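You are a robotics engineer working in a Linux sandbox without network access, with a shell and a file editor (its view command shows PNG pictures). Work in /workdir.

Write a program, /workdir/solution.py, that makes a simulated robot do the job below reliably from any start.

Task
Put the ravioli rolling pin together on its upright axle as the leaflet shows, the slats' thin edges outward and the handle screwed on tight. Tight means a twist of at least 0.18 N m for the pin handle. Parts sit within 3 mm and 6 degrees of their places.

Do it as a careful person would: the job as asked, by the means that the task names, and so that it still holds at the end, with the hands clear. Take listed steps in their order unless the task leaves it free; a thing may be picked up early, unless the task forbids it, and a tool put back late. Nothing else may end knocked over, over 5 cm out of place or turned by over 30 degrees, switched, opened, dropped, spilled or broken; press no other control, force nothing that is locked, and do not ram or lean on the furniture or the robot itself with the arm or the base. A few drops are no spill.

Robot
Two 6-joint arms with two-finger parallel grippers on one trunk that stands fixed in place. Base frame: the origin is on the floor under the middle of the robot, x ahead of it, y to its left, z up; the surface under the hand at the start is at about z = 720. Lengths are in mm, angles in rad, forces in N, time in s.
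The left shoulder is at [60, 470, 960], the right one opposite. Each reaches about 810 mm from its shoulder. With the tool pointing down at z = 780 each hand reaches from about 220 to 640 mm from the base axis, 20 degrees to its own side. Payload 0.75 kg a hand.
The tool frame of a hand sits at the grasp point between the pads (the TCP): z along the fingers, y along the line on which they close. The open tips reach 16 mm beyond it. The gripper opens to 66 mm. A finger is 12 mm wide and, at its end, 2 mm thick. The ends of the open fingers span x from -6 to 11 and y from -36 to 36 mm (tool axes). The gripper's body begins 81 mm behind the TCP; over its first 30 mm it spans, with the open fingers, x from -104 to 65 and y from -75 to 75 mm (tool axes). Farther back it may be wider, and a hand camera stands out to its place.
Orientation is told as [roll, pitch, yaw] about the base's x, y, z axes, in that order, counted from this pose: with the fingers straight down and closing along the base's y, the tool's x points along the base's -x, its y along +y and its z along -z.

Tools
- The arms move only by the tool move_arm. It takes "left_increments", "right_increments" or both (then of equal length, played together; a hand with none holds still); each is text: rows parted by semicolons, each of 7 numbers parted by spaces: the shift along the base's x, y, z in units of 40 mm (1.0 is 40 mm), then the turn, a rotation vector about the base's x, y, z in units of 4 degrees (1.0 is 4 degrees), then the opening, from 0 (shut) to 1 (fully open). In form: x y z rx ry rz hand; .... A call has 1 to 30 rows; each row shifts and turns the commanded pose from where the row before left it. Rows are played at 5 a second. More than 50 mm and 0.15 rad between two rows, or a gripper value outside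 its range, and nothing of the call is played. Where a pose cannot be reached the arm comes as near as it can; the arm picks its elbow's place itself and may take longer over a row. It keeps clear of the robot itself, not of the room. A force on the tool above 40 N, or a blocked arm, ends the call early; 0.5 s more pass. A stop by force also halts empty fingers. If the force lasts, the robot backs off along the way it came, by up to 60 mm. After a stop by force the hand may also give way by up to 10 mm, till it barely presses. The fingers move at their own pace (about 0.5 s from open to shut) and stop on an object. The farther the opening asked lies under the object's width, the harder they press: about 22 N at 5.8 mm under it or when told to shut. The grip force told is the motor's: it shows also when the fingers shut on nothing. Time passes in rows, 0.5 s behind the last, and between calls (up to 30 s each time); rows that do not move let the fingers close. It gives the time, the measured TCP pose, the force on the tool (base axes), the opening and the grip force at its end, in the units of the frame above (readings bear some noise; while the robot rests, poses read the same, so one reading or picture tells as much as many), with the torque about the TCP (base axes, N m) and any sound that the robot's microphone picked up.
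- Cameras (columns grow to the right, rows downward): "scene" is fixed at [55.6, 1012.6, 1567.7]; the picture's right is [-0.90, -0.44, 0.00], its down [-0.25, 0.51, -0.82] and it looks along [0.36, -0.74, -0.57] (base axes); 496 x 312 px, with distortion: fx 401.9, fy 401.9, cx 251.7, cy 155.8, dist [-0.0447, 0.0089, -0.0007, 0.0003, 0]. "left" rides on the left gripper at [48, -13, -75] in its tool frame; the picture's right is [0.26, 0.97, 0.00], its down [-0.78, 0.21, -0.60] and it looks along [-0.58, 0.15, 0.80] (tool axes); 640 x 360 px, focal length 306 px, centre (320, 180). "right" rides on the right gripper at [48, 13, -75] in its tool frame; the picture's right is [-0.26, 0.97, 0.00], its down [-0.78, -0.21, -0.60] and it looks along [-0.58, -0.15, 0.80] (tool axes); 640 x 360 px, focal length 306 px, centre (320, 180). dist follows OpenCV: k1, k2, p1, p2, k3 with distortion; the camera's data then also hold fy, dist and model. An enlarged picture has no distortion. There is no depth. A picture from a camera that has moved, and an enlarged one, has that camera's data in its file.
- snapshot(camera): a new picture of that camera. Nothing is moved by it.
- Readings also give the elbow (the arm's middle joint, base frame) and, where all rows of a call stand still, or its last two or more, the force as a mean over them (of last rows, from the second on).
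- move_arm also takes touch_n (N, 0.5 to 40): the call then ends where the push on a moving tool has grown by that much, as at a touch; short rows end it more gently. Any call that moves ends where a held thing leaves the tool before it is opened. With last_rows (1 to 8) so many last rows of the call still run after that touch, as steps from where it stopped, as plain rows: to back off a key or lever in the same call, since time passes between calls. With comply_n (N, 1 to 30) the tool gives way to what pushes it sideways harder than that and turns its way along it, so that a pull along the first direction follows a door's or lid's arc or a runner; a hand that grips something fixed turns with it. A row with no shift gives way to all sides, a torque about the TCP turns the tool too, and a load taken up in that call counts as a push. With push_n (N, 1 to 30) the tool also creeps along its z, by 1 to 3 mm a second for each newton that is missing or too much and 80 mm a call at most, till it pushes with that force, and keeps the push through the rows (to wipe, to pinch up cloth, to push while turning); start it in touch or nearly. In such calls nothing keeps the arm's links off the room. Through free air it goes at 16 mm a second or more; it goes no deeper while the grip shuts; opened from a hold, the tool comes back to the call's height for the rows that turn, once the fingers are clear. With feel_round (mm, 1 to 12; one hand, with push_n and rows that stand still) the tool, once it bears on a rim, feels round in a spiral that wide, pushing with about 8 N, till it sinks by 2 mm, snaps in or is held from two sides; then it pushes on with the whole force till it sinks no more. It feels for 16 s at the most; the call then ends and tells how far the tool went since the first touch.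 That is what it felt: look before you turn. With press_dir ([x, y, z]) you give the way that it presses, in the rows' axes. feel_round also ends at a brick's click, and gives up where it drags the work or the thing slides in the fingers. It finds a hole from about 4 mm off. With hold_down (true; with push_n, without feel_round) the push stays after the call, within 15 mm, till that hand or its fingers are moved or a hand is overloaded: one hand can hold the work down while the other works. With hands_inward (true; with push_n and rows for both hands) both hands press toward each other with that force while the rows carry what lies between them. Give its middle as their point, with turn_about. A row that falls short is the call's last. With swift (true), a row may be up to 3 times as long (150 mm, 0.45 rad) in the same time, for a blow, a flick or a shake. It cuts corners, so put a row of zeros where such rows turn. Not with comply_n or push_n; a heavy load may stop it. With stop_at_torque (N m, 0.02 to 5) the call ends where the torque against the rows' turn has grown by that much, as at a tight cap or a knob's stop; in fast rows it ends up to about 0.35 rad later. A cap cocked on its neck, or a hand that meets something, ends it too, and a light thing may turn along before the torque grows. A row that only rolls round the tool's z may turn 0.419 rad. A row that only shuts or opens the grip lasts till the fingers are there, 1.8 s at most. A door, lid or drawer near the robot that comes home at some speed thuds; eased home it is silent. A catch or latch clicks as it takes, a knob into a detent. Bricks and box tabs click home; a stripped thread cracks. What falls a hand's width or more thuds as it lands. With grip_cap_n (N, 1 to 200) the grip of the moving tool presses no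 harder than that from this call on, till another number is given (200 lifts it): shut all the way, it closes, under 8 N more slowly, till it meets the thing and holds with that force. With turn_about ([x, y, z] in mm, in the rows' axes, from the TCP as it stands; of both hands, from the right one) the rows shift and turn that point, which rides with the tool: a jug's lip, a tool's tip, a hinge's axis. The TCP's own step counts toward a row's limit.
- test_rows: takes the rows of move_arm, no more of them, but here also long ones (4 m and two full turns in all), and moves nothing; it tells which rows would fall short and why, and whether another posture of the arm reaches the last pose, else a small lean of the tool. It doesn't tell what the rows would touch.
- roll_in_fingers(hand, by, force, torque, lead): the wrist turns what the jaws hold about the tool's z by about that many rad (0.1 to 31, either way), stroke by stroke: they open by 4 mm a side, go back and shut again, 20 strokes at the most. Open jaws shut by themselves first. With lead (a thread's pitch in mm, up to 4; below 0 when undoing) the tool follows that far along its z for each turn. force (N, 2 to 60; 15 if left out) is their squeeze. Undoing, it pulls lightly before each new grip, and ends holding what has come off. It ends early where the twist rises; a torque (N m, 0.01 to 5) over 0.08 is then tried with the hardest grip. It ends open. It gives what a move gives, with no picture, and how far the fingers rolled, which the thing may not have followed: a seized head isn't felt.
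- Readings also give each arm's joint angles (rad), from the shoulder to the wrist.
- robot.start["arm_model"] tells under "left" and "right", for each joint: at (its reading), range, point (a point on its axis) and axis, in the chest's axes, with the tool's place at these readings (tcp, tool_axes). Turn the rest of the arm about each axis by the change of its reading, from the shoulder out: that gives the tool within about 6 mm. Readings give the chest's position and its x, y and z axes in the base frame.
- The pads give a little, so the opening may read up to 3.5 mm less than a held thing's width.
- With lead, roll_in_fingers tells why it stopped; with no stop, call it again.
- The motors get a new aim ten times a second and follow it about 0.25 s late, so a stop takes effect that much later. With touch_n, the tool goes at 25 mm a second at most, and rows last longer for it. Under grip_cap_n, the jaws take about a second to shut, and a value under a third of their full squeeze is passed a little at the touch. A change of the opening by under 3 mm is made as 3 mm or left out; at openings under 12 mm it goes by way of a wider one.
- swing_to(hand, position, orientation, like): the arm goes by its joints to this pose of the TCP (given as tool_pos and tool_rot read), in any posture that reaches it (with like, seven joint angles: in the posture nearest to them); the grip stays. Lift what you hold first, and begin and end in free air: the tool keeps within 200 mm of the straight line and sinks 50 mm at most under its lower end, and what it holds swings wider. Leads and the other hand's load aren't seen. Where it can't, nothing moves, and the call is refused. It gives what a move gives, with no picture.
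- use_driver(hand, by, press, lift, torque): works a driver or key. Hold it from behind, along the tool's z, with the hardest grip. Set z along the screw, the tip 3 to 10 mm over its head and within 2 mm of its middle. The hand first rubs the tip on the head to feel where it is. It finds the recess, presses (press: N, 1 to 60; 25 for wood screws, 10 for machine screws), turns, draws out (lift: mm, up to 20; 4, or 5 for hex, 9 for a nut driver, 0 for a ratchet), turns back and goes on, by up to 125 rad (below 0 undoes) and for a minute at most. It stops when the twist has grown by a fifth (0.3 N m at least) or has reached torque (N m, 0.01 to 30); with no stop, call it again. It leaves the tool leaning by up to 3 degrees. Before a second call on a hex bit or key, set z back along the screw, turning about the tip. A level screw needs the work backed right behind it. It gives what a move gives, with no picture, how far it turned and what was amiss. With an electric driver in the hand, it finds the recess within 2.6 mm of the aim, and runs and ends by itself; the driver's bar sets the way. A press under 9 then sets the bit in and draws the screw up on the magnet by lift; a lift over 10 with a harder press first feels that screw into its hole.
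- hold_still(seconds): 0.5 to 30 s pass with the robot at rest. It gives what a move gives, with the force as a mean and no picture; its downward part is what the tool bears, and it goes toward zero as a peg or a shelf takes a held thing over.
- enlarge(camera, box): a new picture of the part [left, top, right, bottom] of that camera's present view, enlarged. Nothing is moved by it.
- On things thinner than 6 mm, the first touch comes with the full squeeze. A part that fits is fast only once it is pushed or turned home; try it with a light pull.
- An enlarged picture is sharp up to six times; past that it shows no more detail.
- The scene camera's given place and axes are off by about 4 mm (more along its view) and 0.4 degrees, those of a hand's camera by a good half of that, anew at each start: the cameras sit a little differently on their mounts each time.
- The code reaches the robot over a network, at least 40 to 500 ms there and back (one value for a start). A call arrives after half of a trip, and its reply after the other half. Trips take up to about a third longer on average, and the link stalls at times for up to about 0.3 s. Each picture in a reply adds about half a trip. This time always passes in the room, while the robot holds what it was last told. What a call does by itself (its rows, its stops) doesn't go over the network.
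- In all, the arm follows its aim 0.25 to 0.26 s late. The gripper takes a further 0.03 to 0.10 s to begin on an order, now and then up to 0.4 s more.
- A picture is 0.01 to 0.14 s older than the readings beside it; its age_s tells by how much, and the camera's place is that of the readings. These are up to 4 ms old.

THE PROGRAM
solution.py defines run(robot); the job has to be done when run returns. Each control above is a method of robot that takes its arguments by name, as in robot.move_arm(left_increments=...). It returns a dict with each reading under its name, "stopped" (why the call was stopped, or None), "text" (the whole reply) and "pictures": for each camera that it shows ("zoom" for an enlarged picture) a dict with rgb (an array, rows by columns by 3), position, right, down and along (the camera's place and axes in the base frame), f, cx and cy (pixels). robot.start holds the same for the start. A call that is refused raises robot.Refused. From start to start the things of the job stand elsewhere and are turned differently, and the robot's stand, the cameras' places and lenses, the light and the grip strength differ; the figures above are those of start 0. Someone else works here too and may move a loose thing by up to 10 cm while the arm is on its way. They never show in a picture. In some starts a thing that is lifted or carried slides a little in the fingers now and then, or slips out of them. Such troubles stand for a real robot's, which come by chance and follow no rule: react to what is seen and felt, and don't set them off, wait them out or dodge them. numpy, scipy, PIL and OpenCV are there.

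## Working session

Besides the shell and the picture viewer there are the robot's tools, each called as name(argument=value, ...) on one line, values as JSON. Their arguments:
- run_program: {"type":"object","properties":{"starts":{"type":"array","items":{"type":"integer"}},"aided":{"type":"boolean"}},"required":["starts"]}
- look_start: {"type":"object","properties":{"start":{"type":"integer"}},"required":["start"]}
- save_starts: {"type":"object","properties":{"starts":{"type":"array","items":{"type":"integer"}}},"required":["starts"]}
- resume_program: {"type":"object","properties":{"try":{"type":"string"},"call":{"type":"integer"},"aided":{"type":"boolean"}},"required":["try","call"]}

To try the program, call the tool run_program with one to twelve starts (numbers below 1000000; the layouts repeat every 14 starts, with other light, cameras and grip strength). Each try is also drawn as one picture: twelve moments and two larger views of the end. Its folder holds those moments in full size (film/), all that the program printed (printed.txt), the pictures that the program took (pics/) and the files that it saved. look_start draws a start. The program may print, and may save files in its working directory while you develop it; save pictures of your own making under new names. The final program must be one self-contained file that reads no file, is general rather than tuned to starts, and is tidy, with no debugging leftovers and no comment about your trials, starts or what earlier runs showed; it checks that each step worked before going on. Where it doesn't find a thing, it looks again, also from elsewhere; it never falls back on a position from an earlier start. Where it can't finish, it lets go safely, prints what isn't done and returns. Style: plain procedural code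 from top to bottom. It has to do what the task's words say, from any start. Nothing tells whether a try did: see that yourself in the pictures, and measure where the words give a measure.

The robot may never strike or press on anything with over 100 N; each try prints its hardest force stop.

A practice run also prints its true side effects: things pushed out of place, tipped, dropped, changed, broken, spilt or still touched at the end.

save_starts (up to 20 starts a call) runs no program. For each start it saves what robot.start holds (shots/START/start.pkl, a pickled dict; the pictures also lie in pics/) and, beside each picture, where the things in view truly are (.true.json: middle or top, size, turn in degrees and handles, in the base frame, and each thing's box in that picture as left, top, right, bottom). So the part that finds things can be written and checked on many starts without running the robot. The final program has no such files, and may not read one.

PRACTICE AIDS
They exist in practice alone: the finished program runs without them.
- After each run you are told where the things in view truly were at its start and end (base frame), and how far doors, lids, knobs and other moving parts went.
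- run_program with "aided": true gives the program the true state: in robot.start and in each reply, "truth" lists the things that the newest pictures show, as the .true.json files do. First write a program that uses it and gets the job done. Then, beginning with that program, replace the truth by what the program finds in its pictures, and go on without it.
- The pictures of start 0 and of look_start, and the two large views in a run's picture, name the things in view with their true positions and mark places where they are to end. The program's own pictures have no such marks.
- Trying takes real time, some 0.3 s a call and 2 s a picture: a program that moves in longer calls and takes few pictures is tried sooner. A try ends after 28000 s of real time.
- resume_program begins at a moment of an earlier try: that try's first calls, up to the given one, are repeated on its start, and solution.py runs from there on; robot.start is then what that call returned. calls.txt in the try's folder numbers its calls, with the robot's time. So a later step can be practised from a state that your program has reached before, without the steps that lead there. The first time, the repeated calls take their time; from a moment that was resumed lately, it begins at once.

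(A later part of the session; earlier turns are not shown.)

```bash
cd /workdir && cat dev/p5_map.py
```

```text
# ---------------------------------------------------------------- where everything truly is
#
# One Kalman filter holds each arm's errors (joint offsets, a part of them that changes with the
# posture, and the camera's mount) and the pose of each thing. A thing's frame is in the base's
# axes, or in the tool's while a hand holds it.

THINGS = []
LOST = []
FILTER = {"cov": np.zeros((36, 36))}
OFFSET_DOUBT = np.array([15, 18, 18, 35, 25, 50]) * 1e-3
POSTURE_DOUBT = np.array([5, 5, 5, 5, 5, 7]) * 1e-3
HOLDER_SOCKETS = fourfold([(28, 28)])


def doubts(shift, angle):
    return np.diag(np.r_[np.broadcast_to(shift, 3), np.broadcast_to(angle, 3)] ** 2)


def adjoint(frame):
    """Turns a nudge of a frame into the same motion in the axes that the frame stands in."""
    result = np.kron(np.eye(2), frame[:3, :3])
    result[:3, 3:] = np.cross(frame[:3, 3], frame[:3, :3].T).T
    return result


def read_tool(reply, hand):
    return pose(reply[hand + "_tool_pos"], Rotation.from_euler("xyz", reply[hand + "_tool_rot"]).as_matrix() @ TOOL_DOWN)


def set_up_arms(start):
    THINGS.clear()
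    FILTER["cov"] = np.zeros((36, 36))
    for number, hand in enumerate(HANDS):
        model = start["arm_model"][hand]
        joints = np.delete(model["at"], 2)
        ARMS[hand] = {
            "shoulder": np.add(model["point"][1], start["chest position"]), "mirror": np.sign(model["axis"][0][2]),
            "limits": np.delete(model["range"], 2, axis=0), "joints": joints, "command": None, "learnt": np.zeros((2, 6)),
            "read": read_tool(start, hand), "gap": start[hand + "_finger_gap"], "opening": OPEN,
            "errors": np.zeros(18), "at": 18 * number, "grey": 0.0, "table": np.ones(3)}
        ARMS[hand]["mount"] = inverse(read_tool(start, hand)) @ prepare(start["pictures"][hand])["read"]
        span = slice(18 * number, 18 * number + 18)
        FILTER["cov"][span, span] = np.diag(np.r_[OFFSET_DOUBT, POSTURE_DOUBT, [2.5] * 3, [0.004] * 3] ** 2)


def note_joints(hand, joints):
    """Take in new joint readings: the farther a joint went, the less its error is known."""
    arm, cov = ARMS[hand], FILTER["cov"]
    travel = abs(joints - arm["joints"])
    kept, span = np.exp(-travel / 2), np.arange(6, 12) + arm["at"]
    cov[span] *= kept[:, None]
    cov[:, span] *= kept
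    cov[span, span] += (1 - kept ** 2) * POSTURE_DOUBT ** 2 + np.minimum(travel, 5e-4) ** 2
    arm["errors"][6:12] *= kept
    arm["joints"] = joints


def take_in(reply):
    """Note a reply's finger gaps and joint angles; the tool's pose sharpens the coarse angles."""
    weights = 1 / np.repeat([0.3, 0.001], 3)
    for hand, arm in ARMS.items():
        tool, arm["gap"] = read_tool(reply, hand), reply[hand + "_finger_gap"]
        if np.linalg.norm(offset(arm["read"], tool) * weights) > 0.7:
            joints = np.delete(reply[hand + "_joint angles"], 2)
            slopes = joint_slopes(hand, joints) * weights[:, None]
            miss = offset(forward(hand, joints)[0], tool) * weights
            note_joints(hand, joints + np.linalg.solve(slopes.T @ slopes + np.eye(6) / 6e-4 ** 2, slopes.T @ miss))
            arm["read"] = tool


def joint_errors(hand):
    return ARMS[hand]["errors"][:6] + ARMS[hand]["errors"][6:12]


def true_joints(hand):
    return ARMS[hand]["joints"] + joint_errors(hand)


def tool_pose(hand):
    return forward(hand, true_joints(hand))[0]


def camera_in_tool(hand):
    return nudge(ARMS[hand]["mount"], ARMS[hand]["errors"][12:])


def camera_pose(hand):
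    return tool_pose(hand) @ camera_in_tool(hand)


def thing_pose(thing):
    return tool_pose(thing["hand"]) @ thing["frame"] if thing["hand"] else thing["frame"]


def tool_motion(hand):
    """How the tool moves (base axes) with each entry of the filter; nothing for no hand."""
    motion = np.zeros((6, len(FILTER["cov"])))
    if hand:
        at = ARMS[hand]["at"]
        motion[:, at:at + 12] = np.tile(adjoint(tool_pose(hand)) @ joint_slopes(hand, true_joints(hand)), 2)
    return motion


def camera_motion(hand):
    motion = tool_motion(hand)
    motion[:, ARMS[hand]["at"] + 12:ARMS[hand]["at"] + 18] = adjoint(camera_pose(hand))
    return motion


def thing_motion(thing):
    motion = tool_motion(thing["hand"])
    if "at" in thing:
        motion[:, thing["at"]:thing["at"] + 6] = adjoint(thing_pose(thing))
    return motion


def seen_from(hand, thing):
    """A thing's pose in a hand camera's axes, and how it is nudged by the filter's entries."""
    frame = thing_pose(thing)
    return inverse(camera_pose(hand)) @ frame, adjoint(inverse(frame)) @ (thing_motion(thing) - camera_motion(hand))


def fuse(hand, thing, fit):
    """Correct the filter by a shape that was fitted to a picture of this hand's camera."""
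    sight = inverse(fit["frame"])[:3, 3]
    floor = doubts(0.03 + 3e-4 * np.linalg.norm(sight), 0.004)
    floor[:3, :3] += np.outer(sight, sight) * 0.004 ** 2
    soften = np.linalg.inv(np.eye(6) + fit["information"] @ floor)
    information, pull, cov = soften @ fit["information"], soften @ fit["pull"], FILTER["cov"]
    done = np.zeros(len(cov))
    for _ in range(3):
        frame, slopes = seen_from(hand, thing)
        gain = cov @ slopes.T @ np.linalg.inv(np.eye(6) + information @ slopes @ cov @ slopes.T)
        step = gain @ (information @ (offset(frame, fit["frame"]) + slopes @ done) + pull) - done
        for arm in ARMS.values():
            arm["errors"] += step[arm["at"]:arm["at"] + 18]
        for other in THINGS:
            other["frame"] = nudge(other["frame"], step[other["at"]:other["at"] + 6])
        done += step
    cov = cov - gain @ information @ slopes @ cov
    FILTER["cov"] = (cov + cov.T) / 2


def put(thing, frame, doubt, hand=None, follows=None):
    """Set a thing's pose (base axes) and its holder; follows is the motion that it shares."""
    if "at" not in thing:
        thing["at"] = len(FILTER["cov"])
        FILTER["cov"] = np.pad(FILTER["cov"], (0, 6))
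        THINGS.append(thing)
    cov, span = FILTER["cov"], slice(thing["at"], thing["at"] + 6)
    slopes = np.zeros((6, len(cov)))
    if follows is not None:
        slopes[:, :follows.shape[1]] = adjoint(inverse(frame)) @ (follows - tool_motion(hand)[:, :follows.shape[1]])
    shared, own = slopes @ cov, slopes @ cov @ slopes.T + doubt
    cov[span], cov[:, span] = shared, shared.T
    cov[span, span] = own
    thing.update(hand=hand, frame=inverse(tool_pose(hand)) @ frame if hand else frame, missed=0)


def loosen(thing, doubt):
    FILTER["cov"][thing["at"]:thing["at"] + 6, thing["at"]:thing["at"] + 6] += doubt


def jostle(things, frame, doubt, angle=0.0):
    """Things have moved as one: turned about a frame's z by an angle, and by a nudge of it with that covariance."""
    motion, cov = frame @ pose(axes=turn(2, angle)) @ inverse(frame), FILTER["cov"]
    slopes = np.zeros((len(cov), 6))
    for thing in things:
        span, after = slice(thing["at"], thing["at"] + 6), motion @ thing["frame"]
        change = adjoint(inverse(after) @ thing["frame"])
        cov[span] = change @ cov[span]
        cov[:, span] = cov[:, span] @ change.T
        thing["frame"], slopes[span] = after, adjoint(inverse(after) @ frame)
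    cov += slopes @ doubt @ slopes.T


def forget(thing):
    """Give a thing up, and note where the search for it should begin."""
    LOST.append(np.clip(thing_pose(thing)[:2, 3], [260, -550], [640, 550]))
    THINGS[:] = [other for other in THINGS if other is not thing]


def things_of(kind, *states):
    return [thing for thing in THINGS if kind in (None, thing["kind"]) and (not states or thing["state"] in states)]


def axle_pose():
    return things_of("axle")[0]["frame"]


def pin_moved(doubt, angle=0.0):
    """The pin spins freely in its stand and its parts have some play: note a turn, known to within doubt."""
    jostle(things_of("axle") + things_of(None, "placed"), axle_pose(), doubts(0.15, [0.0015, 0.0015, doubt]), angle)
    for thing in things_of(None, "placed"):
        loosen(thing, doubts([0.1, 0.1, 0.03], [0.002, 0.002, 0.01]))


def table_doubt(frame, shift, angle):
    """The covariance of a thing that rests on the table: it may slide and turn about the vertical."""
    back = np.kron(np.eye(2), frame[:3, :3].T)
    return back @ doubts([shift, shift, 0.3], [0.004, 0.004, angle]) @ back.T


# ---------------------------------------------------------------- looking

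WANTED = {"axle": 1, "holder": 1, "disc": 4, "collar": 1, "sleeve": 3, "handle": 1, "slat": 4}
DARK = ("collar", "handle")
LYING = turn(1, np.pi / 2)
# Ways to rest on the table: kind, height, axes, and the turn after which it looks the same.
RESTS = [("axle", 0, np.eye(3), np.pi / 2), ("holder", 0, np.eye(3), np.pi / 2), ("disc", 4, np.eye(3), np.pi / 2),
         ("collar", 4, np.eye(3), 0), ("handle", 13.9, turn(1, np.radians(91.5)), 2 * np.pi), ("sleeve", 20, np.eye(3), 0),
         ("sleeve", 14, LYING, np.pi), ("handle", 40, np.eye(3), 0), ("slat", 3.6, LYING @ turn(2, np.radians(76)), 2 * np.pi)]


def blockers_for(hand, thing=None):
    """The shapes that may hide a thing from a hand's camera, with their poses in its axes."""
    camera = inverse(camera_pose(hand))
    result = [(FINGERS[side], camera @ nudge(tool_pose(other), [0, side * ARMS[other]["gap"] / 2, 0, 0, 0, 0]))
              for other in HANDS for side in (1, -1)]
    return result + [(SHAPES[other["kind"]], camera @ thing_pose(other)) for other in THINGS if other is not thing]


def silhouette(view, shape, frame, grow=0):
    mask = np.zeros(view["level"].shape, np.uint8)
    corners = carry(frame, shape["faces"][:, :3])
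    for triangle in np.round(project(view, corners[corners[..., 2].min(axis=1) > 3]).clip(-2e4, 2e4)).astype(np.int32):
        cv2.fillConvexPoly(mask, triangle, 1)
    return cv2.dilate(mask, np.ones((2 * grow + 1, 2 * grow + 1), np.uint8)) > 0


def table_points(hand, view, pixels, height=0):
    """Where the rays through pixels meet the level that lies so high over the table."""
    camera = camera_pose(hand)
    rays = np.insert((pixels - view["centre"]) / view["f"], 2, 1, axis=-1) @ camera[:3, :3].T
    return camera[:3, 3] + rays * ((TABLE + height - camera[2, 3]) / np.minimum(rays[..., 2:], -1e-3))


def on_table(points):
    return (points[..., 0] > 195) & (points[..., 0] < 730) & (abs(points[..., 1]) < 640)


def all_pixels(view):
    return np.stack(np.meshgrid(np.arange(view["size"][0]), np.arange(view["size"][1])), axis=-1)


def take_picture(robot, hand, point=None, radius=0):
    """A hand camera's whole view, or enlarged so that a ball round a point fills it."""
    arm = ARMS[hand]
    if point is None:
        view = prepare(robot.snapshot(camera=hand)["pictures"][hand])
        bare = on_table(table_points(hand, view, all_pixels(view))) & (view["level"] > 0.25)
        if bare.mean() > 0.15:
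            arm["grey"] = np.percentile(view["warmth"][bare], 40)
            arm["table"] = np.median(view["rgb"][bare & (abs(view["warmth"] - arm["grey"]) < 0.03)], axis=0)
    else:
        lens = prepare(robot.start["pictures"][hand])
        centre = carry(inverse(camera_pose(hand)), point)
        half = np.clip(lens["f"] * radius / max(centre[2], 1) / lens["size"][1], 1 / 12, 1 / 2) * lens["size"]
        middle = np.clip(project(lens, centre), half, lens["size"] - half)
        box = np.round(np.r_[middle - half, middle + half]).astype(int)
        view = prepare(robot.enlarge(camera=hand, box=box.tolist())["pictures"]["zoom"])
    view["grey"] = arm["grey"]
    return view


def observe(hand, view, thing):
    """Fit a thing to a view and take that in. True if found, False if missing, None if out of sight."""
    guess, slopes = seen_from(hand, thing)
    spread = slopes @ FILTER["cov"] @ slopes.T + doubts(0.15, 0.004)
    blockers = blockers_for(hand, thing)
    for _ in range(2):
        fit = fit_shape(view, SHAPES[thing["kind"]], guess, spread, blockers)
        if fit is None:
            return None
        miss = offset(guess, fit["frame"])
        if fit["share"] > 0.48 and miss @ np.linalg.solve(spread, miss) < 40:
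            fuse(hand, thing, fit)
            thing["missed"] = 0
            return True
    thing["missed"] += 2 if fit["share"] < 0.2 and fit["count"] > 120 else 1
    return False


def observe_fingers(hand, view):
    """Find the open fingers' ends, which tells how the camera sits on the gripper."""
    shape = joined(*[moved(FINGER_ENDS[side], pose([0, side * ARMS[hand]["gap"] / 2, 0])) for side in (1, -1)])
    shape["edges"] = shape["edges"][shape["edges"][:, :2, 2].max(axis=1) > 0]
    fingers = {"hand": hand, "frame": np.eye(4)}
    guess, slopes = seen_from(hand, fingers)
    dark = dict(view, warmth=0.4 * (np.median(view["level"]) * 1.3 - view["level"]), grey=0)
    fit = fit_shape(dark, shape, guess, slopes @ FILTER["cov"] @ slopes.T + doubts(0.1, 0.001))
    if fit and fit["share"] > 0.5:
        fuse(hand, fingers, fit)


def wood_masks(hand, view):
    """Which pixels show light wood, and which dark red wood."""
    red, green, blue = np.moveaxis(view["rgb"] / ARMS[hand]["table"] * ARMS[hand]["table"].mean(), -1, 0)
    wood = ((red - blue) / (red + green + blue + 0.12) > 0.06) & (red > green)
    yellow = green - blue > 0.42 * (red - blue)
    return wood & yellow, wood & ~yellow


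def holder_shape():
    return joined(SHAPES["holder"], *[moved(SHAPES["slat"], pose([x, y, 84], turn(2, k * np.pi / 2)))
                                     for k, (x, y) in enumerate(HOLDER_SOCKETS)])


def seeds(hand, view, colour, blob, shape, height, axes, period):
    """Poses on the table near a blob at which a shape's silhouette matches a colour mask best."""
    camera, found = inverse(camera_pose(hand)), []
    middle = (shape["edges"][:, 0].min(axis=0) + shape["edges"][:, 0].max(axis=0)) / 2
    place = table_points(hand, view, np.argwhere(blob).mean(axis=0)[::-1], height + 0.5 * middle[2])
    for yaw in np.arange(0, period - 1e-6, np.pi / 8) if period else [0.0]:
        frame = pose([place[0], place[1], TABLE + height], turn(2, yaw) @ axes)
        pixel = project(view, carry(camera, frame[:3, 3]))
        centred = dict(view, centre=view["centre"] + view["size"] // 2 - pixel)
        inside = silhouette(centred, shape, camera @ frame)
        band = silhouette(centred, shape, camera @ frame, 3) & ~inside
        if not 0 < inside.sum() < 3 * blob.sum():
            continue
        kernel = (inside / inside.sum() - 0.6 * band / max(band.sum(), 1)).astype(np.float32)
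        scores = cv2.filter2D(colour.astype(np.float32), -1, kernel, borderType=cv2.BORDER_CONSTANT)
        scores *= cv2.dilate(blob.astype(np.uint8), np.ones((15, 15), np.uint8))
        best = np.array(np.unravel_index(scores.argmax(), scores.shape))[::-1]
        found.append((scores.max(), pose(table_points(hand, view, best, height), frame[:3, :3])))
    found.sort(key=lambda entry: -entry[0])
    return [frame for score, frame in found[:4] if score > 0.35 and on_table(frame[:3, 3])]


def discover(hand, view):
    """Add the things that a view shows on the table and that are not known yet."""
    light, dark = wood_masks(hand, view)
    region = on_table(table_points(hand, view, all_pixels(view)))
    for kind, height, axes, period in RESTS:
        colour = light | dark if kind in ("axle", "holder") else dark if kind in DARK else light
        shape = holder_shape() if kind == "holder" and not things_of("slat") else SHAPES[kind]
        while len(things_of(kind)) < WANTED[kind] and (kind != "slat" or things_of("holder")):
            blockers = blockers_for(hand)
            free = ~np.any([silhouette(view, *blocker, 2) for blocker in blockers], axis=0)
            count, labels, stats, _ = cv2.connectedComponentsWithStats(
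                cv2.morphologyEx((colour & free & region).astype(np.uint8), cv2.MORPH_CLOSE, np.ones((3, 3), np.uint8)))
            options = []
            for label in [label for label in range(1, count) if stats[label, cv2.CC_STAT_AREA] > 60]:
                for frame in seeds(hand, view, colour & free, labels == label, shape, height, axes, period):
                    guess, slopes = seen_from(hand, {"hand": None, "frame": frame})
                    spread = table_doubt(frame, 10 if kind in ("axle", "holder") else 4, 0.2 if period else 0.01)
                    fit = fit_shape(view, shape, guess, spread + slopes @ FILTER["cov"] @ slopes.T, blockers)
                    if fit is None or fit["count"] < 0.6 * len(outline(view, shape, fit["frame"])[0]):
                        continue
                    inside = silhouette(view, shape, fit["frame"])
                    cut = inside[[0, -1]].sum() + inside[:, [0, -1]].sum() > 0.6 * np.sqrt(inside.sum())
                    if not cut and fit["share"] > 0.68 and colour[inside & free].sum() > 0.6 * (inside & free).sum():
                        options.append((fit["share"], frame, fit))
            if not options:
                break
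            _, frame, fit = max(options, key=lambda option: option[0])
            seen = camera_pose(hand) @ fit["frame"]
            spin = seen[:3, :3] @ axes.T
            frame = pose([*seen[:2, 3], TABLE + height], turn(2, np.arctan2(spin[1, 0] - spin[0, 1], spin[0, 0] + spin[1, 1])) @ axes)
            thing = {"kind": kind, "state": "fixed" if kind in ("axle", "holder") else "loose"}
            put(thing, frame, table_doubt(frame, 60, 0.3 if period else 0.01))
            fuse(hand, thing, fit)
            if shape is not SHAPES[kind]:
                for x, y in HOLDER_SOCKETS:
                    put({"kind": "slat", "state": "stored", "facing": False}, thing["frame"] @ pose([x, y, 84]),
                        doubts([0.8, 0.8, 0.4], [0.012, 0.012, 0.05]), follows=thing_motion(thing))


def observe_all(hand, view):
    """Check every known thing against a view, the nearest to its middle first."""
    camera = inverse(camera_pose(hand))
    for thing in sorted(THINGS, key=lambda thing: -unit(carry(camera, thing_pose(thing)[:3, 3]))[2]):
        if thing.get("facing", True):
            observe(hand, view, thing)
```

```bash
cd /workdir && cat dev/p6_move.py dev/p7_look.py
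```

```text
# ---------------------------------------------------------------- moving the arms

LOAD_BALLS = {
    "disc": np.c_[circle(24, 12), np.zeros(12), np.full(12, 6)],
    "collar": np.c_[circle(24, 12), np.zeros(12), np.full(12, 6)],
    "sleeve": np.array([(0, 0, z, 16) for z in (-8, 8)], float),
    "handle": np.array([(0, 0, z, 16) for z in (-28, -10, 10, 28)], float),
    "slat": np.array([(0, 0, z, 9) for z in range(-70, 71, 14)], float),
}
JOINT_SCATTER = np.array([1.3, 1.8, 3.5, 4, 3.5, 4]) * 1e-3


class Trouble(Exception):
    """A step did not go as it should."""


def other_hand(hand):
    return HANDS[1 - HANDS.index(hand)]


def load_of(hand):
    return next((thing for thing in THINGS if thing["hand"] == hand), None)


def clearance(hand, joints, gap=None, ignore=(), loaded=False):
    """How far a hand, its arm and, if loaded, what it holds keep from everything, at true joint angles."""
    balls, load, other = hand_balls(ARMS[hand]["gap"] if gap is None else gap), load_of(hand), other_hand(hand)
    if loaded and load:
        riding = LOAD_BALLS[load["kind"]]
        balls = np.vstack([balls, np.c_[carry(load["frame"], riding[:, :3]), riding[:, 3]]])
    centres, radii = arm_balls(hand, joints, balls)
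    distance = room_distance(centres)
    for thing in THINGS:
        if thing is not load and not any(thing is spared for spared in ignore):
            inside = carry(inverse(thing_pose(thing)), centres)
            distance = np.minimum.reduce([distance] + [block_distance(inside, block) - 2 for block in BLOCKS[thing["kind"]]])
    theirs, sizes = arm_balls(other, true_joints(other), hand_balls(ARMS[other]["gap"]))
    squares = (centres ** 2).sum(axis=-1)[..., None] + (theirs ** 2).sum(axis=-1) - 2 * centres @ theirs.T
    distance = np.minimum(distance, (np.sqrt(np.maximum(squares, 0)) - sizes).min(axis=-1) - 15)
    slack = np.where(radii > 10, 4, 0)
    return (distance - radii - slack).min(axis=-1)


def leads(hand, joints):
    """How far the command must lie from these joint angles to move each joint down (row 0) or up (row 1).

    Gravity makes the soft joints sag, and friction holds them until the command is some way ahead.
    """
    heights = forward(hand, np.vstack([joints, joints + 1e-4 * np.eye(6)]))[0][:, 2] @ [0, 0, -110, 1]
    levers = (heights[1:] - heights[0]) / 1e-4
    sag = levers * np.array([0, 4.6, 2.6, 10, 7, 0]) * 1e-5
    play = np.array([5.5, 1, 6, 4, 3, 4]) * 1e-3 + abs(levers) * np.array([0, 2.2, 0, 0, 0, 0]) * 1e-5
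    return np.array([sag - play, sag + play]) + ARMS[hand]["learnt"]


def commands_along(hand, path):
    """Commands that take the joints along a path of true angles."""
    arm, commands = ARMS[hand], []
    place, went = arm["joints"], np.zeros(6)
    lead = np.zeros(6) if arm["command"] is None else arm["command"] - place
    for joints in np.asarray(path) - joint_errors(hand):
        moving = abs(joints - place) > 4e-4
        went = np.where(moving, np.sign(joints - place), went)
        lead = np.where(moving, np.where(went > 0, *leads(hand, joints)[::-1]), lead)
        place = np.where(moving, joints, place)
        commands.append(place + lead)
    return np.array(commands)


def check_load(hand):
    load = load_of(hand)
    if load and ARMS[hand]["opening"] == 0 and ARMS[hand]["gap"] < 0.45 * load["width"]:
        forget(load)
        raise Trouble("the %s slipped out of the fingers" % load["kind"])


def swing(robot, hand, joints):
    """Go to true joint angles by the joints; in two halves where the robot finds no way."""
    command = commands_along(hand, [joints])[0]
    tool = forward(hand, command)[0]
    try:
        reply = robot.swing_to(hand=hand, position=tool[:3, 3].tolist(), like=np.insert(command, 2, 0).tolist(),
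                               orientation=Rotation.from_matrix(tool[:3, :3] @ TOOL_DOWN).as_euler("xyz").tolist())
    except robot.Refused as refusal:
        if abs(joints - true_joints(hand)).max() < 0.1:
            raise Trouble("the %s arm can't go on: %s" % (hand, refusal))
        swing(robot, hand, (joints + true_joints(hand)) / 2)
        return swing(robot, hand, joints)
    take_in(reply)
    ARMS[hand]["command"] = None if reply["stopped"] else command
    check_load(hand)
    if reply["stopped"]:
        raise Trouble("the %s arm was stopped: %s" % (hand, reply["stopped"]))


def plan_path(hand, goal):
    """Joint angles to pass on a free way to the goal, or None."""
    start = true_joints(hand)
    margin = min(20, clearance(hand, np.array([start, goal]), loaded=True).min() - 3)

    def free(first, last):
        path = np.linspace(first, last, int(abs((last - first) * [1, 1, 1, 0.5, 0.5, 0.3]).max() / 0.025) + 3)
        return all(clearance(hand, part, loaded=True).min() > margin for part in (path[1::6], path))

    if free(start, goal):
        return [goal]
    spread = DICE.uniform(0.05, 0.6, (600, 1))
    vias = start + (goal - start) * DICE.uniform(-0.2, 1.2, (600, 1)).clip(0, 1)
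    vias += spread * (DICE.normal(size=(600, 6)) * [0.4, 0.4, 0.5, 0.6, 0.6, 0.6] - [0, 0.8, 0, 0, 0, 0])
    vias = vias[(joint_room(hand, vias) > 0.05) & (abs(vias[:, 4]) < 1.7) & (clearance(hand, vias, loaded=True) > margin + 10)]
    reached, reaching = [], []
    for via in vias[np.argsort(np.linalg.norm(vias - start, axis=1) + np.linalg.norm(vias - goal, axis=1))][:200]:
        reached, reaching = reached + [via] * free(start, via), reaching + [via] * free(via, goal)
        pairs = [(via, last) for last in reaching[:-6:-1] if reached and reached[-1] is via]
        pairs += [(first, via) for first in reached[:-6:-1] if reaching and reaching[-1] is via]
        for first, last in pairs:
            if free(first, last):
                return [first] + [last] * (last is not first) + [goal]
    return None


def travel(robot, hand, goal):
    """Go to true joint angles on a way that keeps clear of everything."""
    path = plan_path(hand, goal)
    if path is None:
        raise Trouble("no free way for the %s arm" % hand)
    for joints in path:
        start = true_joints(hand)
        for share in np.linspace(0, 1, int(abs(joints - start).max() / 0.9) + 2)[1:]:
            swing(robot, hand, start + share * (joints - start))


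def follow(hand, joints, tools):
    """The joint angles along tool poses, going on from these, as far as the arm can follow."""
    path = []
    for tool in tools:
        ahead = nearest_posture(hand, tool, joints)
        if ahead is None or joint_room(hand, ahead) < 0.03 or abs(ahead - joints).max() > 0.5:
            break
        joints = ahead
        path.append(joints)
    return np.array(path).reshape(-1, 6)


def straight(start, goal, step):
    """Tool poses on a straight line, at most a step apart."""
    way = offset(start, goal)
    count = int(max(np.linalg.norm(way[:3]), 250 * np.linalg.norm(way[3:])) / step) + 1
    return [nudge(start, share * way) for share in np.r_[0.3 / count, np.linspace(0, 1, count + 1)[1:]]]


def play(robot, hand, commands):
    """Send joint commands as rows, with the fingers' opening as it is set."""
    arm = ARMS[hand]
    for first in range(0, len(commands), 30):
        tools = forward(hand, np.vstack([arm["command"], commands[first:first + 30]]))[0]
        turns = Rotation.from_matrix(tools[1:, :3, :3] @ tools[:-1, :3, :3].transpose(0, 2, 1)).as_rotvec()
        rows = np.c_[np.diff(tools[:, :3, 3], axis=0) / 40, np.degrees(turns) / 4, np.full(len(turns), arm["opening"] / OPEN)]
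        reply = robot.move_arm(**{hand + "_increments": "; ".join(" ".join("%.5f" % value for value in row) for row in rows)})
        take_in(reply)
        arm["command"] = None if reply["stopped"] else commands[first:first + 30][-1]
        check_load(hand)
        if reply["stopped"]:
            raise Trouble("the %s arm was stopped: %s" % (hand, reply["stopped"]))


def take_command(robot, hand):
    """After a stop the commanded pose is not known: set it anew."""
    if ARMS[hand]["command"] is None:
        swing(robot, hand, true_joints(hand))


def trace(robot, hand, tools):
    """Lead the tool through true poses."""
    take_command(robot, hand)
    path = follow(hand, true_joints(hand), tools)
    if len(path) < len(tools):
        raise Trouble("the %s arm can't reach" % hand)
    commands = commands_along(hand, path)
    play(robot, hand, np.vstack([commands, commands[-1]]))


def glide(robot, hand, goal, step=10):
    trace(robot, hand, straight(tool_pose(hand), goal, step))


def misses(hand, goal, point, upward):
    """How far a point of the tool is from its goal, and how each joint moves it.

    Height counts by the share upward, and a turn over a lever of 30 mm.
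    """
    tool, weights = tool_pose(hand), np.array([1, 1, upward, 30, 30, 30])
    place = carry(tool, point)
    miss = np.r_[carry(goal, point) - place, Rotation.from_matrix(goal[:3, :3] @ tool[:3, :3].T).as_rotvec()]
    return miss * weights, adjoint(shifted(tool, -place)) @ joint_slopes(hand, true_joints(hand)) * weights[:, None]


def distance_to(hand, goal, point, upward):
    return np.linalg.norm(misses(hand, goal, point, upward)[0])


def inch(robot, hand, goal, point, upward, rows=2):
    """A small move by as few joints as pays, for each joint that moves stops a little off.

    Gives each joint's way and how far it fell short.
    """
    take_command(robot, hand)
    arm, options = ARMS[hand], []
    miss, slopes = misses(hand, goal, point, upward)
    for used in list(itertools.product((0, 1), repeat=6))[1:]:
        part = slopes * used
        step = np.linalg.solve(part.T @ part + 15 ** 2 * np.eye(6), part.T @ miss)
        options.append((((miss - part @ step) ** 2).sum() + 0.6 * ((part * JOINT_SCATTER) ** 2).sum(), step))
    step = min(options, key=lambda option: option[0])[1]
    target = arm["joints"] + step
    down, up = leads(hand, target)
    creeping = np.arange(6) < 2
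    resting = np.where(creeping, target + (down + up) / 2, arm["command"])
    pushing = np.where(step == 0, resting, target + np.where(step > 0, up, down))
    ramp = pushing - np.linspace(1, 0, rows + 1)[1:, None] * step
    play(robot, hand, np.vstack([ramp, pushing, np.where(creeping, resting, pushing)]))
    return np.sign(step), target - arm["joints"]


def settle(robot, hand, goal, within, point, upward=1.0):
    """Bring a point of the tool to its goal in free air; what each move misses teaches the joints' leads."""
    arm = ARMS[hand]
    if distance_to(hand, goal, point, 1) > 8:
        glide(robot, hand, goal)
    for _ in range(10):
        if distance_to(hand, goal, point, upward) < within:
            break
        way, short = inch(robot, hand, goal, point, upward)
        shares = np.where([way < 0, way > 0], 0.6, 0.2) * abs(way)
        arm["learnt"] = np.clip(0.93 * arm["learnt"] + shares * short, -0.009, 0.009)


def set_fingers(robot, hand, opening):
    take_command(robot, hand)
    ARMS[hand]["opening"] = opening
    play(robot, hand, np.tile(ARMS[hand]["command"], (3, 1)))


def relax(robot, hand):
    """Stop pressing: command the place where the arm is."""
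    take_command(robot, hand)
    joints = ARMS[hand]["joints"]
    play(robot, hand, np.tile(joints + leads(hand, joints).mean(axis=0), (2, 1)))

# ---------------------------------------------------------------- finding the parts

PARKED = np.array([0.0, -0.5, 1.5, 0.0, 1.4, 0.0])
SURVEY = [("left", (480, 200), -0.5), ("right", (480, -120), 0.5), ("left", (420, 420), 0.2), ("right", (400, -260), -0.2),
          ("left", (380, 120), -1.2), ("right", (400, 0), 1.2), ("left", (620, 330), 0.0), ("right", (620, -150), 0.3),
          ("left", (300, 330), 2.5), ("right", (300, -150), -2.5), ("left", (640, 120), -0.6), ("left", (560, 540), 0.5),
          ("right", (580, -400), -0.3), ("left", (300, 560), 1.5), ("right", (300, -480), -1.5), ("right", (660, 40), 0.9)]


def park(robot, hand):
    if abs(true_joints(hand) - PARKED).max() > 0.1:
        travel(robot, hand, PARKED)


def sight_is_free(eye, point, spare=25):
    ray = point + np.linspace(spare, np.linalg.norm(eye - point), 25)[:, None] * unit(eye - point)
    return all(block_distance(carry(inverse(thing_pose(thing)), ray), block).min() > 3
               for thing in THINGS for block in BLOCKS[thing["kind"]])


def go_to_see(robot, hand, point, distance, heading, tilt, spare=25):
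    """Bring a hand's camera to look at a point, as nearly as can be toward a heading, tilted from straight down."""
    options, mount = [], inverse(camera_in_tool(hand))
    wanted = tool_axes(heading, tilt, False)[:, 2]
    for spread in np.linspace(0, 0.7, 250):
        along = unit(wanted + spread * DICE.normal(size=3))
        axes = tool_axes(np.arctan2(along[1], along[0]), np.arccos(-along[2]), False) @ turn(2, DICE.uniform(-np.pi, np.pi))
        eye = point - distance * (1 + 0.4 * abs(spread * DICE.normal())) * along
        for joints in postures(hand, pose(eye, axes) @ mount):
            if joint_room(hand, joints) > 0.1 and 0.2 < abs(joints[4]) < 1.7:
                cost = 5 * np.linalg.norm(along - wanted) + 2 * np.linalg.norm(eye - point) / distance
                options.append((cost + 0.25 * np.linalg.norm(joints - true_joints(hand)), joints, eye))
    for _, joints, eye in sorted(options, key=lambda option: option[0]):
        if clearance(hand, joints, loaded=True) > 30 and sight_is_free(eye, point, spare):
            return travel(robot, hand, joints)
    raise Trouble("the %s camera can't get a view" % hand)


def look(robot, hand):
    """Check all things in a hand camera's view, give up those that are gone, and find those not known."""
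    view = take_picture(robot, hand)
    observe_all(hand, view)
    for thing in [thing for thing in THINGS if thing["missed"] > 1 and thing["state"] == "loose"]:
        forget(thing)
    discover(hand, view)
    return view


def look_closely(robot, hand, point, radius, things):
    """Fit some things to an enlarged picture of a ball round a point; tells of each whether it was found."""
    view = take_picture(robot, hand, point, radius)
    return [observe(hand, view, thing) for thing in things]


def find_facing(view, slat):
    """Tell from a close view of a slat's top which way its thin edge faces. False where no slat is there."""
    guess, slopes = seen_from("left", slat)
    spread, blockers = slopes @ FILTER["cov"] @ slopes.T + doubts(0.15, 0.004), blockers_for("left", slat)
    fits = []
    for quarter in range(4):
        spin = pose(axes=turn(2, quarter * np.pi / 2))
        fit = fit_shape(view, SHAPES["slat"], guess @ spin, adjoint(inverse(spin)) @ spread @ adjoint(inverse(spin)).T, blockers)
        fits.append((fit["share"] if fit else 0, quarter))
    fits.sort(reverse=True)
    say("facing", np.round(np.array(fits) * 100))
    if fits[0][0] > 0.55 and fits[0][0] > 1.15 * fits[1][0]:
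        jostle([slat], slat["frame"], doubts(0, 0), fits[0][1] * np.pi / 2)
        slat["facing"] = observe("left", view, slat)
    return slat["facing"]


def read_holder(robot):
    """Find out which of the holder's sockets hold a slat, and how each faces."""
    for heading in (-1.2, -0.3, -2.0):
        unknown = [slat for slat in things_of("slat", "stored") if not slat["facing"]]
        if not unknown:
            break
        holder = things_of("holder")[0]
        go_to_see(robot, "left", carry(holder["frame"], [0, 0, 160]), 160, heading, 0.3, 60)
        look(robot, "left")
        for slat in unknown:
            find_facing(take_picture(robot, "left", carry(slat["frame"], [0, 0, 73]), 15), slat)
    for slat in [slat for slat in things_of("slat", "stored") if not slat["facing"]]:
        forget(slat)


def missing_kinds():
    return [kind for kind, count in WANTED.items() if len(things_of(kind)) < count]


def survey(robot, least=0):
    """Look over the table until everything is found: where things were lost, then from at least so many other places."""
    near = [(HANDS[int(place[1] < 0)], place, heading) for heading in (0.0, 1.0, -1.0) for place in LOST]
    for number, (hand, place, heading) in enumerate(near + SURVEY):
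        if number >= least and not missing_kinds():
            break
        if ARMS[hand]["opening"] < OPEN and not load_of(hand):
            set_fingers(robot, hand, OPEN)
        if not load_of(other_hand(hand)) and np.hypot(*(tool_pose(other_hand(hand))[:2, 3] - place)) < 350:
            park(robot, other_hand(hand))
        try:
            go_to_see(robot, hand, np.r_[place, TABLE + 30], 380 if number < 6 else 300, heading, 0.45, 150)
        except Trouble:
            continue
        look(robot, hand)
    LOST.clear()
```

```bash
cd /workdir && cat dev/p8_work.py
```

```text
# ---------------------------------------------------------------- planning grips

PAD = np.array([2.0, 0.0, 11.5])
FINGER_CORNERS = np.array([(x, y, 16) for x in (-1.8, 9) for y in (-33, 33)])
WIDTHS = {"disc": 58, "collar": 58, "sleeve": 28, "handle": 26, "slat": 14}
OPENINGS = {"disc": OPEN, "collar": OPEN, "sleeve": 52, "handle": 52, "slat": 34}
RELEASES = dict(OPENINGS, slat=22)
HALF_LENGTHS = {"disc": 4, "collar": 4, "sleeve": 20, "handle": 40, "slat": 76}
AXLE_TOP, SHAFT_TOP, STACK_TOP, NOTCH_RADIUS = 270, 253.7, 248, 22.3
HOVER = 50 * UP


def tool_for(point, azimuth, lean, camera_above):
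    """The tool pose that has the pads at a point."""
    return pose(point, tool_axes(azimuth, lean, camera_above)) @ pose(-PAD)


def grips(thing):
    """Tool poses at which the jaws could take a thing from the table or the holder."""
    frame, kind = thing["frame"], thing["kind"]
    across, along = np.arctan2(frame[1, 1], frame[0, 1]), np.arctan2(frame[1, 2], frame[0, 2])
    if thing["state"] == "stored":
        holds, leans = [(carry(frame, [0, 0, 62]), across + side) for side in (0, np.pi)], (55, 62, 70, 78)
    elif abs(frame[2, 2]) > 0.7:
        point = frame[:3, 3] + {"sleeve": 5, "handle": 8}.get(kind, 0) * UP
        holds = [(point, azimuth) for azimuth in np.radians(np.arange(0, 360, 7.5))]
        leans = {"sleeve": (45, 35, 20), "handle": (50, 60, 70)}.get(kind, (40, 30, 15))
    elif kind == "slat":
        holds, leans = [(carry(frame, [0, 0, -60]), along), (carry(frame, [0, 0, 60]), along + np.pi)], (10, 20, 30)
    else:
        holds = [(carry(frame, [0, 0, 8 * (kind == "handle")]), along + side) for side in (0, np.pi)]
        leans = (1, 10, 20, 30, 40)
    for (point, azimuth), lean, camera_above in itertools.product(holds, np.radians(leans), (True, False)):
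        tool = tool_for(point, azimuth, lean, camera_above)
        yield shifted(tool, UP * max(0, TABLE + 1.2 - carry(tool, FINGER_CORNERS)[:, 2].min()))


def comfort(hand, path):
    """From 0 to 1: how well joint angles keep off their limits and off a straight wrist."""
    wrist = abs(path[:, 4])
    return np.clip(min(joint_room(hand, path).min() / 0.3, (wrist.min() - 0.12) / 0.3, (1.85 - wrist.max()) / 0.2), 0, 1)


def easiest_path(hand, tools):
    """The easiest joint angles along tool poses, with their comfort."""
    best = (0, None)
    for joints in postures(hand, tools[0]):
        if joint_room(hand, joints) > 0.05:
            path = follow(hand, joints, tools)
            if len(path) == len(tools) and comfort(hand, path) > best[0]:
                best = (comfort(hand, path), path)
    return best


def way_down(hand, tool, height, count):
    return easiest_path(hand, [shifted(tool, lift * UP) for lift in np.linspace(height, 0, count)])


def lift_for(thing):
    return 170 if thing["state"] == "stored" else 50


def rate_approach(hand, thing, tool):
    """How good a way from above to a tool pose at a thing is (0 for none), and the joint angles above."""
    ease, path = way_down(hand, tool, lift_for(thing), lift_for(thing) // 12)
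    if ease == 0:
        return 0, None
    room = clearance(hand, path, OPENINGS[thing["kind"]], [thing])
    spare = clearance(hand, path, OPENINGS[thing["kind"]] + 12, [thing]).min()
    return (room.min() > 0.3 and room[0] > 12) * (ease + 0.5 * (spare > 0.3)), path[0]


def free_notches():
    """The turns about the axle of the notches that hold no slat yet."""
    taken = [slat["seat"][:3, 0] for slat in things_of("slat", "placed")]
    return [yaw for yaw in np.arange(4) * np.pi / 2 if all(turn(2, yaw)[:, 0] @ side < 0.5 for side in taken)]


def seats(kind, height):
    """All poses in the axle's axes at which a part is in its place."""
    flips = [np.eye(3)] + [turn(0, np.pi)] * (kind != "handle")
    yaws = free_notches() if kind == "slat" else np.radians(np.arange(0, 360, 90 if kind == "disc" else 7.5))
    place = [NOTCH_RADIUS * (kind == "slat"), 0, height]
    return [pose(axes=turn(2, yaw)) @ pose(place, flip) for yaw in yaws for flip in flips]


def rate_seat(hand, thing, seat, held, known):
    """How good the way down the axle is for a part held like that: rating, joint angles above, and drop left."""
    tool = axle_pose() @ seat @ inverse(held)
    key = tuple(np.round(np.r_[tool[:3, :3].ravel() * 25, tool[2, 3] / 30]))
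    if key not in known:
        known[key] = (0, None, 0)
        lift = AXLE_TOP + 20 + HALF_LENGTHS[thing["kind"]] - seat[2, 3]
        ease, path = way_down(hand, tool, lift, 12) if tool[2, 2] < 0.4 else (0, None)
        if ease > 0:
            room = np.minimum.accumulate(clearance(hand, path, RELEASES[thing["kind"]], [thing]))
            drop = lift * min(1, (room < 1).sum() / 11)
            if drop < max(lift - 70, 1):
                known[key] = (ease + 0.6 * (tool[2, 0] > 0) + 0.5 * (1 - drop / 150) + 0.01 * min(room[-1], 15), path[0], drop)
    return known[key]


def best_seat(hand, thing, height, held, known):
    options = [(*rate_seat(hand, thing, seat, held, known), seat) for seat in seats(thing["kind"], height)]
    return max(options, key=lambda option: option[0])


def plan_pick(hand, thing, height=None):
    """The best grip on a thing, for its place at a height of the axle if given: rating, grip, joint angles above."""
    best, known = (0, None, None), {}
    for tool in grips(thing):
        rating, joints = rate_approach(hand, thing, tool)
        if rating > 0 and height is None:
            rating += 0.5 * (tool[2, 0] > 0) - 0.3 * tool[2, 2]
        elif rating > 0:
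            placing = best_seat(hand, thing, height, inverse(tool) @ thing["frame"], known)[0]
            rating = (placing > 0) * (rating + 1.5 * placing)
        if rating > best[0]:
            best = (rating, inverse(thing["frame"]) @ tool, joints)
    return best


# ---------------------------------------------------------------- picking up and putting down


def shut(robot, hand, width, what):
    set_fingers(robot, hand, 0)
    set_fingers(robot, hand, 0)
    say("gap", what, ARMS[hand]["gap"], robot.last[hand + "_grasp_force"])
    if not -5.5 < ARMS[hand]["gap"] - width < 2.5:
        set_fingers(robot, hand, min(width + 24, OPEN))
        raise Trouble("the fingers did not get hold of the %s" % what)


def grasp(robot, hand, thing):
    """Shut the fingers on a thing, which centres it between them."""
    shut(robot, hand, WIDTHS[thing["kind"]], thing["kind"])
    held = inverse(tool_pose(hand)) @ thing_pose(thing)
    held[1, 3] -= carry(held, [0, 0, (inverse(held) @ np.r_[PAD, 1])[2]])[1]
    put(thing, tool_pose(hand) @ held, doubts(1.0, 0.04), hand)
    thing.update(state="held", width=WIDTHS[thing["kind"]])


def see_load(robot, thing, eye, point=None, radius=None):
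    """Find how a thing lies in the fingers, also after a slide."""
    point = thing_pose(thing)[:3, 3] if point is None else point
    view = take_picture(robot, eye, point, radius or max(HALF_LENGTHS[thing["kind"]] + 8, 34))
    pivot = inverse(thing["frame"]) @ pose(PAD)
    for shift, angle in ((0.2, 0.006), (2, 0.06), (6, 0.2)):
        loosen(thing, adjoint(pivot) @ doubts(shift, angle) @ adjoint(pivot).T)
        if observe(eye, view, thing):
            return view
    raise Trouble("the %s is not to be seen in the fingers" % thing["kind"])


def pick(robot, hand, thing, grip, above):
    lift = lift_for(thing)
    travel(robot, hand, above)
    set_fingers(robot, hand, OPEN)
    if lift > 50:
        glide(robot, hand, shifted(thing["frame"] @ grip, HOVER))
    look(robot, hand)
    if thing["missed"]:
        forget(thing)
        look(robot, hand)
        raise Trouble("the %s is not where it was" % thing["kind"])
    if OPENINGS[thing["kind"]] < OPEN:
        set_fingers(robot, hand, OPENINGS[thing["kind"]])
    for height in (16, 2):
        settle(robot, hand, shifted(thing["frame"] @ grip, height * UP), 2, PAD)
        if look_closely(robot, hand, carry(thing["frame"] @ grip, PAD), 36, [thing]) == [False]:
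            glide(robot, hand, shifted(tool_pose(hand), HOVER))
            forget(thing)
            raise Trouble("the %s is not where it was" % thing["kind"])
    settle(robot, hand, thing["frame"] @ grip, 1.0, PAD)
    try:
        grasp(robot, hand, thing)
    finally:
        glide(robot, hand, shifted(tool_pose(hand), lift * UP), 6)
    if lift > 50:
        holder = things_of("holder")[0]
        jostle([holder] + things_of("slat", "stored"), holder["frame"], table_doubt(holder["frame"], 2, 0.03))


def back_off(robot, hand, distance=55):
    """Draw the fingers back and up, by the freest straight way."""
    tool, options = tool_pose(hand), []
    level = unit(tool[:3, 2] * [1, 1, 0])
    for direction in (-tool[:3, 2], unit(UP - level), UP, -level, unit(0.4 * UP - level)):
        tools = straight(tool, shifted(tool, distance * direction), 8)
        path = follow(hand, true_joints(hand), tools)
        if len(path) == len(tools):
            options.append((np.minimum(clearance(hand, path), 20).sum(), tools))
    if options:
        trace(robot, hand, max(options, key=lambda option: option[0])[1])


def put_down(robot, hand, thing):
    """Set a held thing on a free spot of the table that both arms reach."""
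    see_load(robot, thing, hand)
    _, height, axes, _ = min((rest for rest in RESTS if rest[0] == thing["kind"]),
                             key=lambda rest: abs(abs(rest[2][2, 2]) - abs(thing_pose(thing)[2, 2])))
    options = []
    for x, y in DICE.uniform([300, -120], [470, 200], (60, 2)):
        room = min(np.hypot(*(thing_pose(other)[:2, 3] - [x, y])) - 45 * (other["state"] != "loose") for other in THINGS if other is not thing)
        options.append((min(room, 110) - 0.2 * np.hypot(x - 380, y - 60), x, y))
    for _, x, y in sorted(options, reverse=True):
        frames = [pose([x, y, TABLE + height], turn(2, yaw) @ axes) for yaw in np.radians(np.arange(0, 360, 15))]
        rating, above, frame = max(((*rate_approach(hand, thing, shifted(frame @ inverse(thing["frame"]), UP)), frame) for frame in frames),
                                   key=lambda option: option[0])
        if rating > 0.8:
            break
    else:
        raise Trouble("no free spot for the %s" % thing["kind"])
    travel(robot, hand, above)
    look(robot, hand)
    see_load(robot, thing, hand)
    glide(robot, hand, shifted(frame @ inverse(thing["frame"]), 6 * UP))
    glide(robot, hand, shifted(frame @ inverse(thing["frame"]), -4 * UP), 4)
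    say("touch", thing_pose(thing)[2, 3] - frame[2, 3])
    frame[:2, 3] = thing_pose(thing)[:2, 3]
    relax(robot, hand)
    put(thing, frame, table_doubt(frame, 2, 0.05))
    thing["state"] = "loose"
    set_fingers(robot, hand, OPENINGS[thing["kind"]])
    glide(robot, hand, shifted(tool_pose(hand), HOVER))
    look(robot, hand)


def fetch(robot, kind, height):
    """Get a part of this kind into the left hand, held so that it can go to its place."""
    for _ in range(6):
        if LOST or not things_of(kind, "loose", "stored"):
            survey(robot)
        park(robot, "right")
        if kind == "slat":
            read_holder(robot)
        loose = things_of(kind, "loose", "stored")
        if not loose:
            raise Trouble("no %s is to be found" % kind)
        (rating, grip, above), thing = max(((plan_pick("left", thing, height), thing) for thing in loose), key=lambda option: option[0][0])
        say("direct", kind, float(rating), thing["frame"][:3, 3])
        if rating > 0:
            pick(robot, "left", thing, grip, above)
            return thing
        (rating, grip, above), hand, thing = max(((plan_pick(hand, thing), hand, thing) for thing in loose for hand in HANDS),
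                                                 key=lambda option: option[0][0])
        if rating == 0:
            raise Trouble("no hand can reach the %s" % kind)
        park(robot, other_hand(hand))
        pick(robot, hand, thing, grip, above)
        put_down(robot, hand, thing)
        park(robot, hand)
    raise Trouble("the %s can't be taken as needed" % kind)


# ---------------------------------------------------------------- putting parts on the axle


def top_part():
    """The uppermost disc or collar on the axle."""
    return max(things_of("disc", "placed") + things_of("collar", "placed"), key=lambda thing: thing["seat"][2, 3])


def lower_end(thing):
    """The middle of a held part's lower end, in the tool's axes."""
    return carry(thing["frame"], [0, 0, -HALF_LENGTHS[thing["kind"]] * np.sign(thing["seat"][2, 2])])


def tool_at(thing, level):
    """The tool pose that holds a part in line with its seat, its lower end at a level of the axle."""
    guide = top_part()["frame"] @ inverse(top_part()["seat"]) if thing["kind"] == "slat" else axle_pose()
    lift = level + HALF_LENGTHS[thing["kind"]] - thing["seat"][2, 3]
    return guide @ shifted(thing["seat"], lift * UP) @ inverse(thing["frame"])


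def level_of(thing):
    return carry(inverse(axle_pose()) @ tool_pose("left"), lower_end(thing))[2]


def bring_over(robot, thing, height):
    """Choose a held part's seat and bring it over the axle; gives the level down to which the fingers can go with it."""
    rating, above, drop, thing["seat"] = best_seat("left", thing, height, thing["frame"], {})
    say("seat", float(rating), float(drop), above)
    if rating == 0:
        raise Trouble("the %s lies wrong in the fingers" % thing["kind"])
    over = tool_at(thing, AXLE_TOP + 18)
    travel(robot, "left", nearest_posture("left", shifted(over, -45 * unit(over[:3, 2] * [1, 1, 0])), above))
    look_closely(robot, "left", carry(axle_pose(), [0, 0, 240]), 45, things_of("axle"))
    return height - HALF_LENGTHS[thing["kind"]] + drop


def line_up(robot, thing, level, headings):
    """Hold a part's lower end in line at a level, as the left camera sees it, or the right one from these headings."""
    for number in range(5):
        settle(robot, "left", tool_at(thing, level), 1.2 if number else 2.5, lower_end(thing), 0.3)
        if headings:
            point = carry(tool_at(thing, level), lower_end(thing))
            if number < len(headings):
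                go_to_see(robot, "right", point, 160, headings[number], 1.15, 35)
            view = see_load(robot, thing, "right", point + 12 * UP, 42)
            observe("right", view, top_part())
        else:
            observe("left", see_load(robot, thing, "left"), things_of("axle")[0])
        if number + 1 >= len(headings) and distance_to("left", tool_at(thing, level), lower_end(thing), 0.3) < 2:
            break


def dip(robot, thing, mouth, level):
    """Lower a part's end from just over the level of a mouth to a level in it; tells whether it went in."""
    settle(robot, "left", tool_at(thing, mouth + 3), 0.9, lower_end(thing), 0.3)
    inch(robot, "left", tool_at(thing, level - 2), lower_end(thing), 0.5, 6)
    pin_moved(0.03)
    say("dip", mouth, level, level_of(thing), misses("left", tool_at(thing, level), lower_end(thing), 1)[0], robot.last["left_force"])
    return level_of(thing) < level + 4


def lower(robot, thing, level):
    """Slide a part down to a level; tells whether it got there."""
    glide(robot, "left", tool_at(thing, level - 3), 5)
    say("lower", level, level_of(thing), misses("left", tool_at(thing, level), lower_end(thing), 1)[0], robot.last["left_force"])
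    return level_of(thing) < level + 6


def leave_in_seat(robot, thing):
    relax(robot, "left")
    put(thing, axle_pose() @ thing["seat"], doubts([0.3, 0.3, 0.5], [0.01, 0.01, 0.02]), follows=thing_motion(things_of("axle")[0]))
    thing["state"] = "placed"
    set_fingers(robot, "left", RELEASES[thing["kind"]])
    pin_moved(0.05)


def thread_on(robot, thing, height):
    """Lower a held disc, sleeve or collar down the axle to its height."""
    see_load(robot, thing, "left")
    lowest = bring_over(robot, thing, height)
    for _ in range(4):
        glide(robot, "left", tool_at(thing, AXLE_TOP + 10))
        line_up(robot, thing, AXLE_TOP + 3, [])
        if dip(robot, thing, SHAFT_TOP, max(SHAFT_TOP - 10, lowest)) and lower(robot, thing, lowest):
            leave_in_seat(robot, thing)
            back_off(robot, "left")
            look(robot, "left")
            return
    raise Trouble("the %s won't go down the axle" % thing["kind"])


def press_home(robot, slat):
    """Push a slat down with the shut fingers, till they meet the top disc."""
    edge = np.array([-4.0, 0.0, 10.0])
    top = carry(axle_pose(), [*slat["seat"][:2, 3], STACK_TOP])
    flush = pose(top, tool_pose("left")[:3, :3]) @ pose(-edge * [np.sign(tool_pose("left")[2, 0]), 1, 1])
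    glide(robot, "left", shifted(tool_pose("left"), 30 * UP))
    set_fingers(robot, "left", 0)
    glide(robot, "left", shifted(flush, -3 * UP), 6)
    left = (tool_pose("left") - flush)[2, 3]
    say("pressed", left, robot.last["left_force"])
    glide(robot, "left", shifted(tool_pose("left"), HOVER))
    pin_moved(0.05)
    return left < 4


def slide_in(robot, slat, height):
    """Slide a held slat down a free row of notches."""
    lowest = bring_over(robot, slat, height)
    headings = [0.1, 1.4]
    go_to_see(robot, "right", carry(axle_pose(), [0, 0, 290]), 200, headings[0], 1.2, 40)
    look(robot, "right")
    for _ in range(6):
        glide(robot, "left", tool_at(slat, AXLE_TOP + 10))
        line_up(robot, slat, STACK_TOP + 6, headings)
        if dip(robot, slat, STACK_TOP, STACK_TOP - 9) and lower(robot, slat, lowest):
            leave_in_seat(robot, slat)
            press_home(robot, slat)
            look(robot, "right")
            return
        headings.reverse()
    raise Trouble("the slat won't go into its notch")


# ---------------------------------------------------------------- turning about the axle


def sweep(start, angle, sink=0.0):
    """Tool poses that go from start round the axle."""
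    shares = np.r_[0, 0.01, np.linspace(0, 1, int(abs(angle) / 0.1) + 2)[1:]]
    return [axle_pose() @ pose(-sink * share * UP, turn(2, angle * share)) @ inverse(axle_pose()) @ start for share in shares]


def plan_sweep(hand, level, angle, opening, cameras):
    """The best grip round the pin at a level for a turn by an angle: its rating, the tool's pose and the joint angles behind it."""
    best, point = (0, None, None), carry(axle_pose(), [0, 0, level])
    facing = np.arctan2(*(point - ARMS[hand]["shoulder"])[1::-1])
    pin = things_of("axle") + things_of(None, "placed", "held")
    for aside, lean, camera_above in itertools.product(np.radians(np.arange(-60, 61, 10)), np.radians([45, 55, 65, 75, 85]), cameras):
        start = tool_for(point, facing + aside - angle / 2, lean, camera_above)
        ease, path = easiest_path(hand, [nudge(start, [0, 0, -back, 0, 0, 0]) for back in (70, 45, 20)] + sweep(start, angle))
        rating = ease and ease - 0.03 * abs(np.diff(path, axis=0)).sum()
        if rating > best[0] and clearance(hand, path, opening, pin).min() > 10:
            best = (rating, start, path[0])
    if best[0] == 0:
        raise Trouble("the %s hand can't get at the pin" % hand)
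    return best[1:]


def turn_pin(robot, angle):
    """Turn the pin by its stud, stroke by stroke."""
    strokes = int(abs(angle) / 0.9) + 1
    park(robot, "right")
    start, behind = plan_sweep("left", 263, angle / strokes, 40, [True])
    travel(robot, "left", behind)
    set_fingers(robot, "left", 40)
    grip = inverse(axle_pose()) @ start
    look_closely(robot, "left", carry(axle_pose(), [0, 0, 250]), 40, [top_part()])
    start = axle_pose() @ grip
    for stroke in range(strokes):
        if stroke:
            trace(robot, "left", sweep(start, angle / strokes)[::-1])
        settle(robot, "left", start, 2, PAD)
        shut(robot, "left", 7.5, "stud")
        before = tool_pose("left")
        trace(robot, "left", sweep(start, angle / strokes))
        pin_moved(0.05, Rotation.from_matrix(tool_pose("left")[:3, :3] @ before[:3, :3].T).as_rotvec()[2])
        set_fingers(robot, "left", 40)
    glide(robot, "left", nudge(tool_pose("left"), [0, 0, -60, 0, 0, 0]))
    if not all(look_closely(robot, "left", carry(axle_pose(), [0, 0, 250]), 40, [top_part()])):
        raise Trouble("the pin did not turn as it should")


def wrapped(angle):
    return (angle + np.pi) % (2 * np.pi) - np.pi


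def pin_yaw():
    return np.arctan2(axle_pose()[1, 0], axle_pose()[0, 0])


def offer_notch(robot):
    """Turn a free notch toward the robot."""
    for _ in range(4):
        angle = min((wrapped(np.radians(190) - pin_yaw() - yaw) for yaw in free_notches()), key=lambda angle: abs(angle - 0.3))
        if abs(angle) < 0.3:
            break
        turn_pin(robot, np.clip(angle, -1.75, 1.75))
```

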